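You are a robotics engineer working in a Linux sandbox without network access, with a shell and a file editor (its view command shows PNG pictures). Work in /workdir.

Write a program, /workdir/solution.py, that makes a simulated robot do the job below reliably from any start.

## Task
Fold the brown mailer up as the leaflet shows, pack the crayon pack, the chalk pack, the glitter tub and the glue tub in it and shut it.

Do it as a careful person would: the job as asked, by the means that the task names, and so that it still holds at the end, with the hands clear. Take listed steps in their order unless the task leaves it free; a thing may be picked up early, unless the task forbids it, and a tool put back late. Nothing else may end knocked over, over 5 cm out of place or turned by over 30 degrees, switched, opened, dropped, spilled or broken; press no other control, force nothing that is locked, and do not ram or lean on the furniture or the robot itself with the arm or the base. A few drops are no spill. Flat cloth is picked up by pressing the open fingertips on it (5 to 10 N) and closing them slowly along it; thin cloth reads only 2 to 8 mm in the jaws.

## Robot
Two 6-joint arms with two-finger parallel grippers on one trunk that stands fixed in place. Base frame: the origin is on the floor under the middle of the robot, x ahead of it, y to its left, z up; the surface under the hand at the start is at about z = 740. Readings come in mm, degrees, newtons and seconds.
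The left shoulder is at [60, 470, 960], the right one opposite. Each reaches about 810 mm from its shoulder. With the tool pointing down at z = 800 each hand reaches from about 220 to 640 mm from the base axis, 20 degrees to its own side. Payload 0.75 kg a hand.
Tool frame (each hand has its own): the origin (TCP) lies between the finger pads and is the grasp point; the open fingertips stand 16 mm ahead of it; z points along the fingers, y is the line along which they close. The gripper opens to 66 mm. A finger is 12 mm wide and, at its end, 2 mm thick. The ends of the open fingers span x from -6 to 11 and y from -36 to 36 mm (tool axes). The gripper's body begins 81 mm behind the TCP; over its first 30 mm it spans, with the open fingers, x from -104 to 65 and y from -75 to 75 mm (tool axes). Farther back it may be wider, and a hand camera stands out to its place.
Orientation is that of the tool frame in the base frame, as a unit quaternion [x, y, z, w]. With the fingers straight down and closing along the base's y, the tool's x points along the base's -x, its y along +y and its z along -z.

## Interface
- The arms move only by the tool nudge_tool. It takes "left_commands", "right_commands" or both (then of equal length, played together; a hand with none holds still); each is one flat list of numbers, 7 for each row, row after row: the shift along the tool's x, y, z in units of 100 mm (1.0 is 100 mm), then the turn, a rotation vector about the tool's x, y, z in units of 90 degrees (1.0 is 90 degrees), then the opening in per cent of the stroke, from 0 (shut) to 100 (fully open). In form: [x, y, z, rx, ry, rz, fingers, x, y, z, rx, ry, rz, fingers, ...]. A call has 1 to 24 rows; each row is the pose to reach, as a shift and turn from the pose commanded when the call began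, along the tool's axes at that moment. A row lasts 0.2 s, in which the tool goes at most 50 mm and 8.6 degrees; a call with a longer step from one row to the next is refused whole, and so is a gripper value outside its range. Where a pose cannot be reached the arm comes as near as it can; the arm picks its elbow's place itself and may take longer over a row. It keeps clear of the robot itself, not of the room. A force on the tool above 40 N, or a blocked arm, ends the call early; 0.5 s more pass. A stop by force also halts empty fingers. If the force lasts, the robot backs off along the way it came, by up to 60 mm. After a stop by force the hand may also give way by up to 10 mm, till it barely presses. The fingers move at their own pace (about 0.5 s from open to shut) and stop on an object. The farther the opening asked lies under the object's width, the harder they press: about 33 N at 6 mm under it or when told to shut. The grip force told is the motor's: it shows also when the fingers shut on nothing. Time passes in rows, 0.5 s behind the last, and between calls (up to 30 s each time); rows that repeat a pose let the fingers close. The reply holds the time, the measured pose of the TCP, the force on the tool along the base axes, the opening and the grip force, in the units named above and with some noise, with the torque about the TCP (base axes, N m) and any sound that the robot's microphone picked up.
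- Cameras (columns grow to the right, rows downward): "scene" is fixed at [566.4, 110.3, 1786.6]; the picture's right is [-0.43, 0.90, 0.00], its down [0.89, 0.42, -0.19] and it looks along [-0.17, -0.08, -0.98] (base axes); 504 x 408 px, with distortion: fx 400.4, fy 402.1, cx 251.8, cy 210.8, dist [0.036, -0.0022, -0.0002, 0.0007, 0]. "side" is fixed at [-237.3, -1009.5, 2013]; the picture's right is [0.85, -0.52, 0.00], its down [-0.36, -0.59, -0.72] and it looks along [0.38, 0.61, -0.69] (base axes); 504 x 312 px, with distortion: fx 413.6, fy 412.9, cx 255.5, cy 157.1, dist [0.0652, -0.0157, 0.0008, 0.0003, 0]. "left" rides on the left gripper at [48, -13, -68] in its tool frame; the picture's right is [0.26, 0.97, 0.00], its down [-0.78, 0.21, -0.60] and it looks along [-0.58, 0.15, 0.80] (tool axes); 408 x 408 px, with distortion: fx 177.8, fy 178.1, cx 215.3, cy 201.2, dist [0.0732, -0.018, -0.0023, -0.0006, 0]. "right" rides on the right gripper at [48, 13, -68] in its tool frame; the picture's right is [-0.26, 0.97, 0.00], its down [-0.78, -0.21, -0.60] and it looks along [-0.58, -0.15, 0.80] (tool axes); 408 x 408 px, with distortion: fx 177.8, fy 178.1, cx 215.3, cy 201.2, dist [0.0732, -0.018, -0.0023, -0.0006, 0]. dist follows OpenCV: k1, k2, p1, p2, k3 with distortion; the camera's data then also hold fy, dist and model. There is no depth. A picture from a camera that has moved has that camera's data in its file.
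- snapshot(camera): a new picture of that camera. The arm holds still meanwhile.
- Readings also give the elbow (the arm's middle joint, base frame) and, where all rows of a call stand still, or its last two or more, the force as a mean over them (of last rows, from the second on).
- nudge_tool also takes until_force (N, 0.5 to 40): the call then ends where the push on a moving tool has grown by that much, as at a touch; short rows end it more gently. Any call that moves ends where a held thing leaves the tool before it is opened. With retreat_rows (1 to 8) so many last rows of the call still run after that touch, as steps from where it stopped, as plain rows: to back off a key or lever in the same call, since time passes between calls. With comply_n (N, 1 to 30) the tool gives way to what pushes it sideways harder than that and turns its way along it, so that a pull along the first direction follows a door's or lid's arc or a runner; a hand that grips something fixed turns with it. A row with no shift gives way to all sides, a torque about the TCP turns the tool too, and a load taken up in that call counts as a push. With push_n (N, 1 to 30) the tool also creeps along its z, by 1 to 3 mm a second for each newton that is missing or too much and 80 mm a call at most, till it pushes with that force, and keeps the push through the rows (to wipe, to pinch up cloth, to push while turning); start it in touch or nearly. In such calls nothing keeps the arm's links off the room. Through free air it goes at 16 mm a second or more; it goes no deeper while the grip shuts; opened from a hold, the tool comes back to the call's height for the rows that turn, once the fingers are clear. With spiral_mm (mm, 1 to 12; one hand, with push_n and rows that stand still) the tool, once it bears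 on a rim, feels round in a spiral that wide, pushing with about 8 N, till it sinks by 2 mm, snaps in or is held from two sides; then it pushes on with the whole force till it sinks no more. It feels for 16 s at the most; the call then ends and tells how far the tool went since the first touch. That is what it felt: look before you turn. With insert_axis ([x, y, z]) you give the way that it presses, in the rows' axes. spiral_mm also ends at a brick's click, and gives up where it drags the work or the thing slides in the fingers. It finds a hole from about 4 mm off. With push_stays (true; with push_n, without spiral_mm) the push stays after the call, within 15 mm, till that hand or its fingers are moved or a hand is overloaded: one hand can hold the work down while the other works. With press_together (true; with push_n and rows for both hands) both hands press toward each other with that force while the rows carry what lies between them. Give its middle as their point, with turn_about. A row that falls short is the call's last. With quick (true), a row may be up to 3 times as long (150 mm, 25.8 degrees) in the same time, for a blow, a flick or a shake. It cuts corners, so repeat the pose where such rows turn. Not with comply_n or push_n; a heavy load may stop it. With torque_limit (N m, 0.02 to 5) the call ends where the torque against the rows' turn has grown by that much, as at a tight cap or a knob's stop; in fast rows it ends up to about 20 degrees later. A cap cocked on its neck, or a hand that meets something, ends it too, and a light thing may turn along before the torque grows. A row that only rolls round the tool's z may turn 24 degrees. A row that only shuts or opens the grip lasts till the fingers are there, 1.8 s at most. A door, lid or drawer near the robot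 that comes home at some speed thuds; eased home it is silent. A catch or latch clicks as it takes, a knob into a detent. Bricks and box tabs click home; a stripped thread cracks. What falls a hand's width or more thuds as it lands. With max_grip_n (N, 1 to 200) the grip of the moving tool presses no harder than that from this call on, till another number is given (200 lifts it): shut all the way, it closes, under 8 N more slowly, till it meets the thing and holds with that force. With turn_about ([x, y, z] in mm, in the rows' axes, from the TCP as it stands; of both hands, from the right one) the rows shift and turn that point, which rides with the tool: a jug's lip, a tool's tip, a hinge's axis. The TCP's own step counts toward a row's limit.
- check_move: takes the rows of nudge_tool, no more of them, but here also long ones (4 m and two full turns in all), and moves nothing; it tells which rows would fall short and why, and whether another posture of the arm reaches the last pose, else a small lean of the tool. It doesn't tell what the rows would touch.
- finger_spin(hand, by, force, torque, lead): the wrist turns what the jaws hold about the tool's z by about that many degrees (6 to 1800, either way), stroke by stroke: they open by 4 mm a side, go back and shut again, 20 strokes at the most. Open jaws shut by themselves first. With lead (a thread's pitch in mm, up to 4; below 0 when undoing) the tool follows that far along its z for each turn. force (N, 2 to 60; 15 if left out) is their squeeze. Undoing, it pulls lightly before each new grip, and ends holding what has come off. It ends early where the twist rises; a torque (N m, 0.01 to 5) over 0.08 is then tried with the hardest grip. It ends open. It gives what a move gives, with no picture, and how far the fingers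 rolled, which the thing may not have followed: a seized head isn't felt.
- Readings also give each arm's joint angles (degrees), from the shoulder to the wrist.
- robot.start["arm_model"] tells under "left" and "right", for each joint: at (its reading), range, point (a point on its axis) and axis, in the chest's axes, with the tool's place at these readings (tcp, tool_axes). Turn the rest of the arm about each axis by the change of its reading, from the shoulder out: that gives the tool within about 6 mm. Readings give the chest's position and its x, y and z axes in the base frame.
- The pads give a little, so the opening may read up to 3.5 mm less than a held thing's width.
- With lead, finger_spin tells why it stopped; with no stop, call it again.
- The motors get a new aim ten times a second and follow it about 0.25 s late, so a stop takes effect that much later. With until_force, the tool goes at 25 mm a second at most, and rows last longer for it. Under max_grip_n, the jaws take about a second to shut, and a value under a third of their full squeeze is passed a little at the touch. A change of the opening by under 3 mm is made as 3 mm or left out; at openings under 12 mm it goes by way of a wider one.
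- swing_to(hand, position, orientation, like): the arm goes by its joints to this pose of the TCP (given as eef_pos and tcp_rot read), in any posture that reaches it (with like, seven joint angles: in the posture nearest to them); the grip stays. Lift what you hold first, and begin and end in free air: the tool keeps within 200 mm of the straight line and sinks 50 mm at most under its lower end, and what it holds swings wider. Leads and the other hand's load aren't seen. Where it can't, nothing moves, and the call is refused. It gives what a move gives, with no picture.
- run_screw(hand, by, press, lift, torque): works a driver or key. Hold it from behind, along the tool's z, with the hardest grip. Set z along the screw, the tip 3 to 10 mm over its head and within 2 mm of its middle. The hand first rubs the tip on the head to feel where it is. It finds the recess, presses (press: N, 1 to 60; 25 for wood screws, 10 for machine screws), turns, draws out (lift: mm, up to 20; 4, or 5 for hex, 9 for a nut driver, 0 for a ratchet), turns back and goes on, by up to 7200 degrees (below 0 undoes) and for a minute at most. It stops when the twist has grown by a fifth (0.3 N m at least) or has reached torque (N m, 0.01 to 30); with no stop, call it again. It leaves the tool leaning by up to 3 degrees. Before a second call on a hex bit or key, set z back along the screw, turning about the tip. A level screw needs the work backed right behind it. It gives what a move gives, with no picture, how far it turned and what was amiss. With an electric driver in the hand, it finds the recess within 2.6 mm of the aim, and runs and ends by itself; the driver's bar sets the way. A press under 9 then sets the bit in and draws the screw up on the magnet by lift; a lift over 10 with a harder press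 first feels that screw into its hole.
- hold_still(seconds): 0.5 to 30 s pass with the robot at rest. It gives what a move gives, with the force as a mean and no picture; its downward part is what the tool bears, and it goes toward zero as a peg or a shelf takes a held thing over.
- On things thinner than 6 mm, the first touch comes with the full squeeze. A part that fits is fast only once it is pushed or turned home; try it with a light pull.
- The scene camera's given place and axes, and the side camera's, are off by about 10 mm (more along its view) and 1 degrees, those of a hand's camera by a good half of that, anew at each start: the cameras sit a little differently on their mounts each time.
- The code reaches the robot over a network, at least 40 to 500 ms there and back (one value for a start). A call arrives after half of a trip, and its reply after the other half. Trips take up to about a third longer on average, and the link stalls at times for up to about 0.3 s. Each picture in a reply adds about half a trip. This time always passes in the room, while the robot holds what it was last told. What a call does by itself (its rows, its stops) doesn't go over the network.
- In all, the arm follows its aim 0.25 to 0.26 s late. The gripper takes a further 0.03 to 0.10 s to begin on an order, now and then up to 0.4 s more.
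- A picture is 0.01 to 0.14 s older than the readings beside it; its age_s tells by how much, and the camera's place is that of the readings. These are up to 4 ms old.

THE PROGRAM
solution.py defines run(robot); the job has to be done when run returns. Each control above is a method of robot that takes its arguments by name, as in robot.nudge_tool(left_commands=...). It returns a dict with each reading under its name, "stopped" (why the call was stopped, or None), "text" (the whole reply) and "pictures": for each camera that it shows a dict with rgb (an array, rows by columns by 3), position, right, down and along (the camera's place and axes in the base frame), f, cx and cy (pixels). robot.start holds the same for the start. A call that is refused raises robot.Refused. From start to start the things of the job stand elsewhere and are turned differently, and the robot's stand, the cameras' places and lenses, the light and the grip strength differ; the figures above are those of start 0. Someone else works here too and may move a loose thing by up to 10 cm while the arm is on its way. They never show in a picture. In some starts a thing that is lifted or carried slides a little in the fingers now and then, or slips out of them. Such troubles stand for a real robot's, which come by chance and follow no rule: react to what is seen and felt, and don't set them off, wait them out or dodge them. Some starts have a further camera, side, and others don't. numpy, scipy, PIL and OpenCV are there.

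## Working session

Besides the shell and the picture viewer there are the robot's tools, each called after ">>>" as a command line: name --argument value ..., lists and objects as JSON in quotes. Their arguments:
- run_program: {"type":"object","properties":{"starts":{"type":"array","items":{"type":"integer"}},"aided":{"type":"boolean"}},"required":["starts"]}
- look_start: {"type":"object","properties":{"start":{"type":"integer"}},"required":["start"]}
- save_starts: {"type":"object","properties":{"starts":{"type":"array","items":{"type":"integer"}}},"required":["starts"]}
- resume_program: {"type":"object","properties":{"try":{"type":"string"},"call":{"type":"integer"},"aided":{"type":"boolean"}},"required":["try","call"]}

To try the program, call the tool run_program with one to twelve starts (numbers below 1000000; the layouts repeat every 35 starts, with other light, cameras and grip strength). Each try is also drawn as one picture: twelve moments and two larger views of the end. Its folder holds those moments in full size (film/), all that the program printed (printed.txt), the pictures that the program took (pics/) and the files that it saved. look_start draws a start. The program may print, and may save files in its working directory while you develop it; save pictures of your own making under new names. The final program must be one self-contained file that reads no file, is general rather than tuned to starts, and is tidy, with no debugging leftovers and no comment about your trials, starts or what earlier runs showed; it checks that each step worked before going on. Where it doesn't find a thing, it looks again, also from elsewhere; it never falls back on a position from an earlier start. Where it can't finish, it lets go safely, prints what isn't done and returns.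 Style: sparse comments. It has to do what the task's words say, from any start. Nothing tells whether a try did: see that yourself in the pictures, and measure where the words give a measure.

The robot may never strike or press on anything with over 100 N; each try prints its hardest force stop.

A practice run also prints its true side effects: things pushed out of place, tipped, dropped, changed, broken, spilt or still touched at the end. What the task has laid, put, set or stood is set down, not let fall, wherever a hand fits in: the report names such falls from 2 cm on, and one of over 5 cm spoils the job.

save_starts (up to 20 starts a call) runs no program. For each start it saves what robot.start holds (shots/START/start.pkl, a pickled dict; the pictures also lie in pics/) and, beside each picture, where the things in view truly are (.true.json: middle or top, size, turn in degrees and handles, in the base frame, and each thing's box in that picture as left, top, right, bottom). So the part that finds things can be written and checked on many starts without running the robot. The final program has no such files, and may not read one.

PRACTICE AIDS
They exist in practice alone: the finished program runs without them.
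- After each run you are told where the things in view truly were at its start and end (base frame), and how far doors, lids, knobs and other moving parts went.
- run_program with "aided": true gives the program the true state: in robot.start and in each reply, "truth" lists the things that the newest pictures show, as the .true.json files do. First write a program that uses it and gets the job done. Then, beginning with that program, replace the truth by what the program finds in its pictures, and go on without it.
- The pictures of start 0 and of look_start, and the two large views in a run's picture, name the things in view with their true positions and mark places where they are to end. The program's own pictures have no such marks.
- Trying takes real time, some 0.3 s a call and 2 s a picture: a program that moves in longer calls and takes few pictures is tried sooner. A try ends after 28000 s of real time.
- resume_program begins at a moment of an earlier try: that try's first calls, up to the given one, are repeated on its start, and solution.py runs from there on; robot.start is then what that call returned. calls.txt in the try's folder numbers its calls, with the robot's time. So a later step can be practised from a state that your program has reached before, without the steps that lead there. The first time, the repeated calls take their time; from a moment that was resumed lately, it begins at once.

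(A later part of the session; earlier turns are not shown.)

```bash
cd /workdir; ls; wc -l src/*.py; cat mk.sh
```

```text
dq.py
exp.py
geo.py
lay.py
lay2.py
lib0.py
mk.sh
mont.py
old
ov.py
pics
rect.py
runs
shots
solution.py
src
start0
t.py
t1.py
t2.py
tmp
view.py
  371 src/core.py
  125 src/dev.py
  482 src/prim.py
  434 src/see.py
  100 src/task.py
 1512 total
#!/bin/bash
# mk.sh exp.py : dev build
cd /workdir; cat src/core.py src/see.py src/task.py src/prim.py src/dev.py ${1:-exp.py} > solution.py; python3 -c "import ast;ast.parse(open('/workdir/solution.py').read())"
```

```bash
cd /workdir; cat src/core.py
```

```text
"""Fold a roll-end mailer, pack four things from the tray into it and shut it.

Lengths are in mm and angles in degrees. The mailer's frame has u to its right,
v from its front wall toward the lid and w up.
"""
import re
from itertools import product

import cv2
import numpy as np
from scipy.ndimage import map_coordinates
from scipy.spatial.transform import Rotation

TABLE = 740.0
OPEN = 66.0
UP = np.array([0.0, 0.0, 1.0])
DOWN = np.diag([-1.0, 1.0, -1.0])
UPPER_ARM, FOREARM, HAND = 305.9, 300.0, 199.7
JOINT_LOW = np.array([-170, -100, 8, -170, 6, -171])
JOINT_HIGH = np.array([170, 68.5, 174, 170, 124, 171])
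FRICTION_LAG = np.array([0.1, 0.62, 0.4, 0.1, 0.1, 0.1])
JOINT_STIFFNESS = np.array([69, 265, 260, 60, 115, 60.0])
NO_LOAD = np.zeros(3)


def block(*spans):
    steps = [np.linspace(a, b, int((b - a) / 24) + 2) for a, b in spans]
    return np.stack(np.meshgrid(*steps), -1).reshape(-1, 3)


BODY = np.vstack([block((-28, 28), (-75, 75), (-110, -78)), block((28, 68), (-25, 25), (-95, -68)),
                  block((-125, -28), (-22, 22), (-150, -97)), block((-35, 35), (-30, 30), (-230, -110))])
FINGER = np.array([(x, y, 16 - h) for h in range(0, 75, 12) for x in (-0.7 - 0.365 * h, 9.3 + 0.2 * h)
                   for y in (0.1 * h, np.interp(h, (0, 36, 56, 76), (2.3, 18, 25, 28)))])


class Failed(Exception):
    pass


# ---------------------------------------------------------------- geometry

def unit(v):
    v = np.asarray(v, float)
    return v / np.linalg.norm(v)


def sin(a):
    return np.sin(np.radians(a))


def cos(a):
    return np.cos(np.radians(a))


def heading(v):
    return np.degrees(np.arctan2(v[1], v[0]))


def wrap(a, period=360):
    return (a + period / 2) % period - period / 2


def spin(vector):
    return cv2.Rodrigues(np.radians(np.asarray(vector, float)))[0]


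def rot(axis, angle):
    return spin(unit(axis) * angle)


def turn_between(a, b):
    return Rotation.from_matrix(b @ a.T).as_rotvec(degrees=True)


def tool_axes(along, closing):
    z = unit(along)
    x = unit(np.cross(closing, z))
    return np.column_stack([x, np.cross(z, x), z])


def fingertip(side=0, width=0.0):
    """The end of one finger's pad (side +-1), or the point between both, in the tool frame."""
    return np.array([4.3, side * width / 2, 16.0])


def hand_points(poses, width):
    finger = FINGER + [0, width / 2, 0]
    points = np.vstack([BODY, finger, finger * [1, -1, 1]])
    return np.vstack([p + points @ axes.T for p, axes, *_ in poses])


def put(local, point, axes):
    """The tool pose that brings a point of the tool frame to a point of the room."""
    return np.asarray(point, float) - axes @ local, axes


def backed(pose, distance):
    return (pose[0] - distance * pose[1][:, 2], *pose[1:])


# ---------------------------------------------------------------- arms

class Arm:
    """One arm. Poses are true ones: the calibration and the joints' lag are allowed for here."""

    def __init__(self, name, reply):
        self.name = name
        self.sign = -1 if name == "left" else 1
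        self.shoulder = np.array([60.0, -470.0 * self.sign, 960.0])
        self.cal = np.zeros(12)
        self.mount = np.zeros(6)
        self.lag = np.column_stack([FRICTION_LAG, np.zeros(6)])
        self.lag_cov = np.array([np.diag([0.25 * b, 0.3]) ** 2 for b in FRICTION_LAG])
        self.drag = np.zeros(6)
        self.opening = OPEN
        self.read(reply)
        self.restart()

    def read(self, reply):
        get = lambda key: np.array(reply[f"{self.name}_{key}"], float)
        self.q = get("joint angles")[[0, 1, 3, 4, 5, 6]]
        self.reading = get("eef_pos"), Rotation.from_quat(get("tcp_rot")).as_matrix()
        self.force = get("wrist_force")
        self.width = float(get("grip_width"))
        self.squeeze = float(get("grip_force"))

    def restart(self):
        self.sent, self.aim, self.load = self.reading, self.pose, NO_LOAD
        self.drag[:] = 0
        self.lag[:, 1] = 0
        self.lag_cov[:, 1, 1] += 0.25

    @property
    def pose(self):
        return self.correct(self.q, *self.reading, self.cal)

    def tip(self, side=0):
        p, axes = self.pose
        return p + axes @ fingertip(side, self.width)

    def forward(self, q):
        out = np.array([cos(q[0]), self.sign * sin(q[0]), 0])
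        upper = out * sin(q[1] + 11.3) + UP * cos(q[1] + 11.3)
        fore = out * sin(q[1] + q[2]) + UP * cos(q[1] + q[2])
        pitch = spin(self.sign * fore * q[3]) @ [-out[1], out[0], 0]
        z = spin(pitch * q[4]) @ fore
        y = spin(self.sign * z * q[5]) @ pitch
        return self.shoulder + UPPER_ARM * upper + FOREARM * fore + HAND * z, tool_axes(z, y)

    def inverse(self, p, axes):
        z = axes[:, 2]
        d = p - HAND * z - self.shoulder
        span = np.linalg.norm(d)
        if not 60 < span < 603:
            return None
        corner = lambda a, b: np.degrees(np.arccos((a * a + span * span - b * b) / (2 * a * span)))
        swept = lambda a, b, about: np.degrees(np.arctan2(np.cross(a, b) @ about, a @ b))
        out = unit([d[0], d[1], 0])
        slope = np.degrees(np.arccos(d[2] / span))
        upper, lower = slope - corner(UPPER_ARM, FOREARM) - 11.3, slope + corner(FOREARM, UPPER_ARM)
        fore = out * sin(lower) + UP * cos(lower)
        pitch = unit(np.cross(fore, z))
        return np.array([self.sign * heading(d), upper, lower - upper,
                         swept(np.cross(UP, out), pitch, self.sign * fore), swept(fore, z, pitch),
                         swept(pitch, axes[:, 1], self.sign * z)])

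    def correct(self, q, p, axes, cal):
        """Where a frame on the hand truly is, given where the motors read it."""
        (p0, a0), (p1, a1), base = self.forward(q), self.forward(q + cal[:6]), spin(cal[9:])
        change = a1 @ a0.T
        return self.shoulder + cal[6:9] + base @ (p1 + change @ (p - p0) - self.shoulder), base @ change @ axes

    def solve(self, p, axes, margin=0):
        base = spin(-self.cal[9:])
        q = self.inverse(self.shoulder + base @ (p - self.shoulder - self.cal[6:9]), base @ axes)
        if q is None:
            return None
        q -= self.cal[:6]
        return q if np.all((q > JOINT_LOW + margin) & (q < JOINT_HIGH - margin)) else None

    def room(self, poses):
        """How far the worst of these poses is from a joint's limit or the robot's plate; below 0 it won't do."""
        worst = np.inf
        for p, axes, *_ in poses:
            q = self.solve(p, axes)
            if q is None:
                return -1
            body = p + BODY @ axes.T
            plate = np.maximum(body[:, 0] - 186, body[:, 2] - 842).min()
            worst = min(worst, (q - JOINT_LOW).min(), (JOINT_HIGH - q).min(), plate)
        return worst

    def loaded(self, p, axes, load, margin=-1.5):
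        """The joints' aim that holds a pose while the fingertips push with a force."""
        q = self.solve(p, axes, margin)
        if q is None or not load.any():
            return q
        tips = np.array([a + b @ fingertip() for a, b in map(self.forward, q + np.vstack([np.zeros(6), 0.01 * np.eye(6)]))])
        levers = (tips[1:] - tips[0]) / 1000 / np.radians(0.01)
        return q + np.degrees(levers @ load / JOINT_STIFFNESS)

    def commands(self, rows):
        """The poses to command, each led by the joints' friction lag, so that the hand follows the rows."""
        last, drag, out = self.loaded(*self.aim, self.load, -5), self.drag, []
        for p, axes, opening, load in rows:
            q = self.loaded(p, axes, load)
            if q is None:
                raise Failed(f"the {self.name} hand cannot reach {np.round(p)}")
            if last is not None:
                drag = np.clip(drag + (q - last) / 0.15, -1, 1)
            last = q
            out.append((*self.forward(q + self.lag[:, 0] * drag - self.lag[:, 1]), opening, drag))
        return out

    def learn_lag(self, travel):
        sent, reached = self.inverse(*self.sent), self.inverse(*self.reading)
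        if sent is None or reached is None or np.abs(reached - sent).max() > 3:
            return
        for j, error in enumerate(reached - sent):
            cov, h = self.lag_cov[j], np.array([-self.drag[j], 1.0])
            cov[1, 1] += (0.05 + min(0.3, 0.0015 * travel)) ** 2
            gain = cov @ h / (h @ cov @ h + 0.1 ** 2)
            self.lag[j] += gain * (error - h @ self.lag[j])
            cov -= np.outer(gain, h @ cov)

    def polar(self, p, axes):
        d = p - HAND * axes[:, 2] - self.shoulder
        local = rot(UP, -heading(d)) @ axes
        across = np.cross(-UP, local[:, 2])
        size = max(np.linalg.norm(across), 1e-9)
        lean = across / size * np.degrees(np.arctan2(size, -local[2, 2]))
        twist = heading((spin(-lean) @ local @ DOWN)[:, 0])
        return np.array([heading(d), np.hypot(d[0], d[1]), p[2], lean[0], lean[1], twist])

    def unpolar(self, c):
        axes = rot(UP, c[0]) @ spin([c[3], c[4], 0]) @ rot(UP, c[5]) @ DOWN
        rise, radius = c[2] - HAND * axes[2, 2] - self.shoulder[2], c[1]
        while True:
            p = self.shoulder + rot(UP, c[0]) @ [radius, 0, rise] + HAND * axes[:, 2]
            if radius < c[1] - 60 or self.solve(p, axes) is not None:
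                return p, axes
            radius -= 3

    def route(self, goal, height=0, opening=None, start=None):
        """Waypoints up to a height, round the shoulder and down to the goal."""
        start, end = self.polar(*(start or self.aim)), self.polar(*goal[:2])
        above = [np.r_[c[:2], max(c[2], height), c[3:]] for c in (start, end)]
        way = []
        for a, b in ((start, above[0]), above, (above[1], end)):
            shift = np.linalg.norm(self.unpolar(b)[0] - self.unpolar(a)[0])
            swing = abs(b[0] + b[5] - a[0] - a[5]) + np.linalg.norm(b[3:5] - a[3:5])
            n = int(np.ceil(max(shift / 36, swing / 7) - 0.01))
            way += [(*self.unpolar(a + (b - a) * i / n), opening, NO_LOAD) for i in range(1, n + 1)]
        return way[:-1] + [(*goal[:2], opening, NO_LOAD)]


def subdivide(start, way, step, turn):
    """Rows along waypoints (position, axes[, opening[, load]]); what is left out or None stays as it was."""
    p, axes, opening, load = start
    rows = []
    for waypoint in way:
        p1, axes1, opening1, load1 = (*waypoint, None, None)[:4]
        opening, load1 = opening if opening1 is None else opening1, load if load1 is None else load1
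        swing = turn_between(axes, axes1)
        n = max(1, int(np.ceil(max(np.linalg.norm(p1 - p) / step, np.linalg.norm(swing) / turn,
                                   np.linalg.norm(load1 - load) / 5))))
        rows += [(p + (p1 - p) * t, spin(swing * t) @ axes, opening, load + (load1 - load) * t)
                 for t in np.arange(1, n + 1) / n]
        p, axes, load = p1, axes1, load1
    return rows


class Rig:
    def __init__(self, robot):
        self.robot = robot
        self.left, self.right = Arm("left", robot.start), Arm("right", robot.start)
        self.arms = self.left, self.right
        self.heard = 0

    def nudge(self, **arguments):
        reply = self.robot.nudge_tool(**arguments)
        for arm in self.arms:
            arm.read(reply)
        return reply

    def anchor(self, arm):
        """Nudges are relative to the last command: make that a known pose again. Needs free air."""
        p, axes = arm.sent
        q = arm.q
        reply = self.robot.swing_to(hand=arm.name, position=p.tolist(), like=[*q[:2], 0.0, *q[2:]],
                                    orientation=Rotation.from_matrix(axes).as_quat().tolist())
        arm.read(reply)

    def snapshot(self, camera):
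        return self.robot.snapshot(camera=camera)["pictures"][camera]

    def move(self, ways, step=42, turn=8, hold=1, free=False, loose=True, **options):
        """Play waypoints for one arm or both. Returns False on a force stop."""
        rows = {arm: subdivide((*arm.aim, arm.opening, arm.load), way, step, turn) for arm, way in ways.items()}
        origin = {arm: arm.aim[0] for arm in rows}
        for arm in rows:
            rows[arm] += rows[arm][-1:] * hold
        while any(rows.values()):
            orders = {arm: self.within_limits(arm, rows[arm]) for arm in rows if rows[arm]}
            count = max(map(len, orders.values()))
            size = int(np.ceil(count / np.ceil(count / 24)))
            batch = {arm: (order + order[-1:] * size)[:size] for arm, order in orders.items()}
            reply = self.nudge(**{f"{arm.name}_commands": self.encode(arm, batch[arm]) for arm in batch}, **options)
            self.heard += reply["text"].count("click")
            slip = re.search(r"row (\d+).*left the tool", reply["stopped"] or "")
            for arm, order in batch.items():
                *arm.sent, arm.opening, arm.drag, done = order[int(slip[1]) - 1 if slip else -1]
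                if done:
                    *arm.aim, _, arm.load = rows[arm][done - 1]
                rows[arm] = rows[arm][done:]
            if reply["stopped"]:
                self.renew([arm for arm in self.arms if arm not in batch])
            if slip and loose:
                for arm in batch:
                    arm.sent = arm.reading
            elif reply["stopped"] or "approached as far as" in reply["text"]:
                for arm in batch:
                    arm.restart()
                return False
        if free:
            for arm in rows:
                arm.learn_lag(np.linalg.norm(arm.aim[0] - origin[arm]))
        return True

    def renew(self, arms):
        """A stop drops both hands' commands to where they are: give those that stood still theirs again."""
        for arm in arms:
            wanted, arm.sent = arm.sent, arm.reading
            self.nudge(**{f"{arm.name}_commands": self.encode(arm, subdivide((*arm.sent, arm.opening, NO_LOAD), [wanted], 20, 8))})
            arm.sent = wanted

    @staticmethod
    def within_limits(arm, rows):
        """Commands in steps that a row can take, each with the number of rows that are done by then."""
        last, out = (*arm.sent, arm.opening, NO_LOAD), []
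        for done, (p, axes, opening, drag) in enumerate(arm.commands(rows)):
            pieces = subdivide(last, [(p, axes, opening)], 49, 8.5)
            out += [(*piece[:3], drag, done + (piece is pieces[-1])) for piece in pieces]
            last = p, axes, opening, NO_LOAD
        return out

    @staticmethod
    def encode(arm, order):
        p0, axes0 = arm.sent
        return [float(x) for p, axes, opening, *_ in order
                for x in (*axes0.T @ (p - p0) / 100, *axes0.T @ turn_between(axes0, axes) / 90, 100 * opening / OPEN)]

    def travel(self, goals, height=0, opening=None):
        ways = {arm: arm.route(goal, height, opening) for arm, goal in goals.items()}
        if not self.move(ways, hold=3, free=True):
            raise Failed("a hand was stopped on its way")

    def settle(self, arm, tolerance=0.8, tries=3):
        goal = arm.aim
        for _ in range(tries):
            if np.linalg.norm(arm.pose[0] - goal[0]) < tolerance:
                break
            arm.aim = arm.pose
            self.move({arm: [goal]}, hold=2, free=True)

    def shift(self, arm, by, opening=None, **options):
        return self.move({arm: [(arm.aim[0] + by, arm.aim[1], opening)]}, **options)

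    def grip(self, arm, opening, rows=4, **options):
        return self.move({arm: [(*arm.aim, opening)]}, hold=rows, **options)
```

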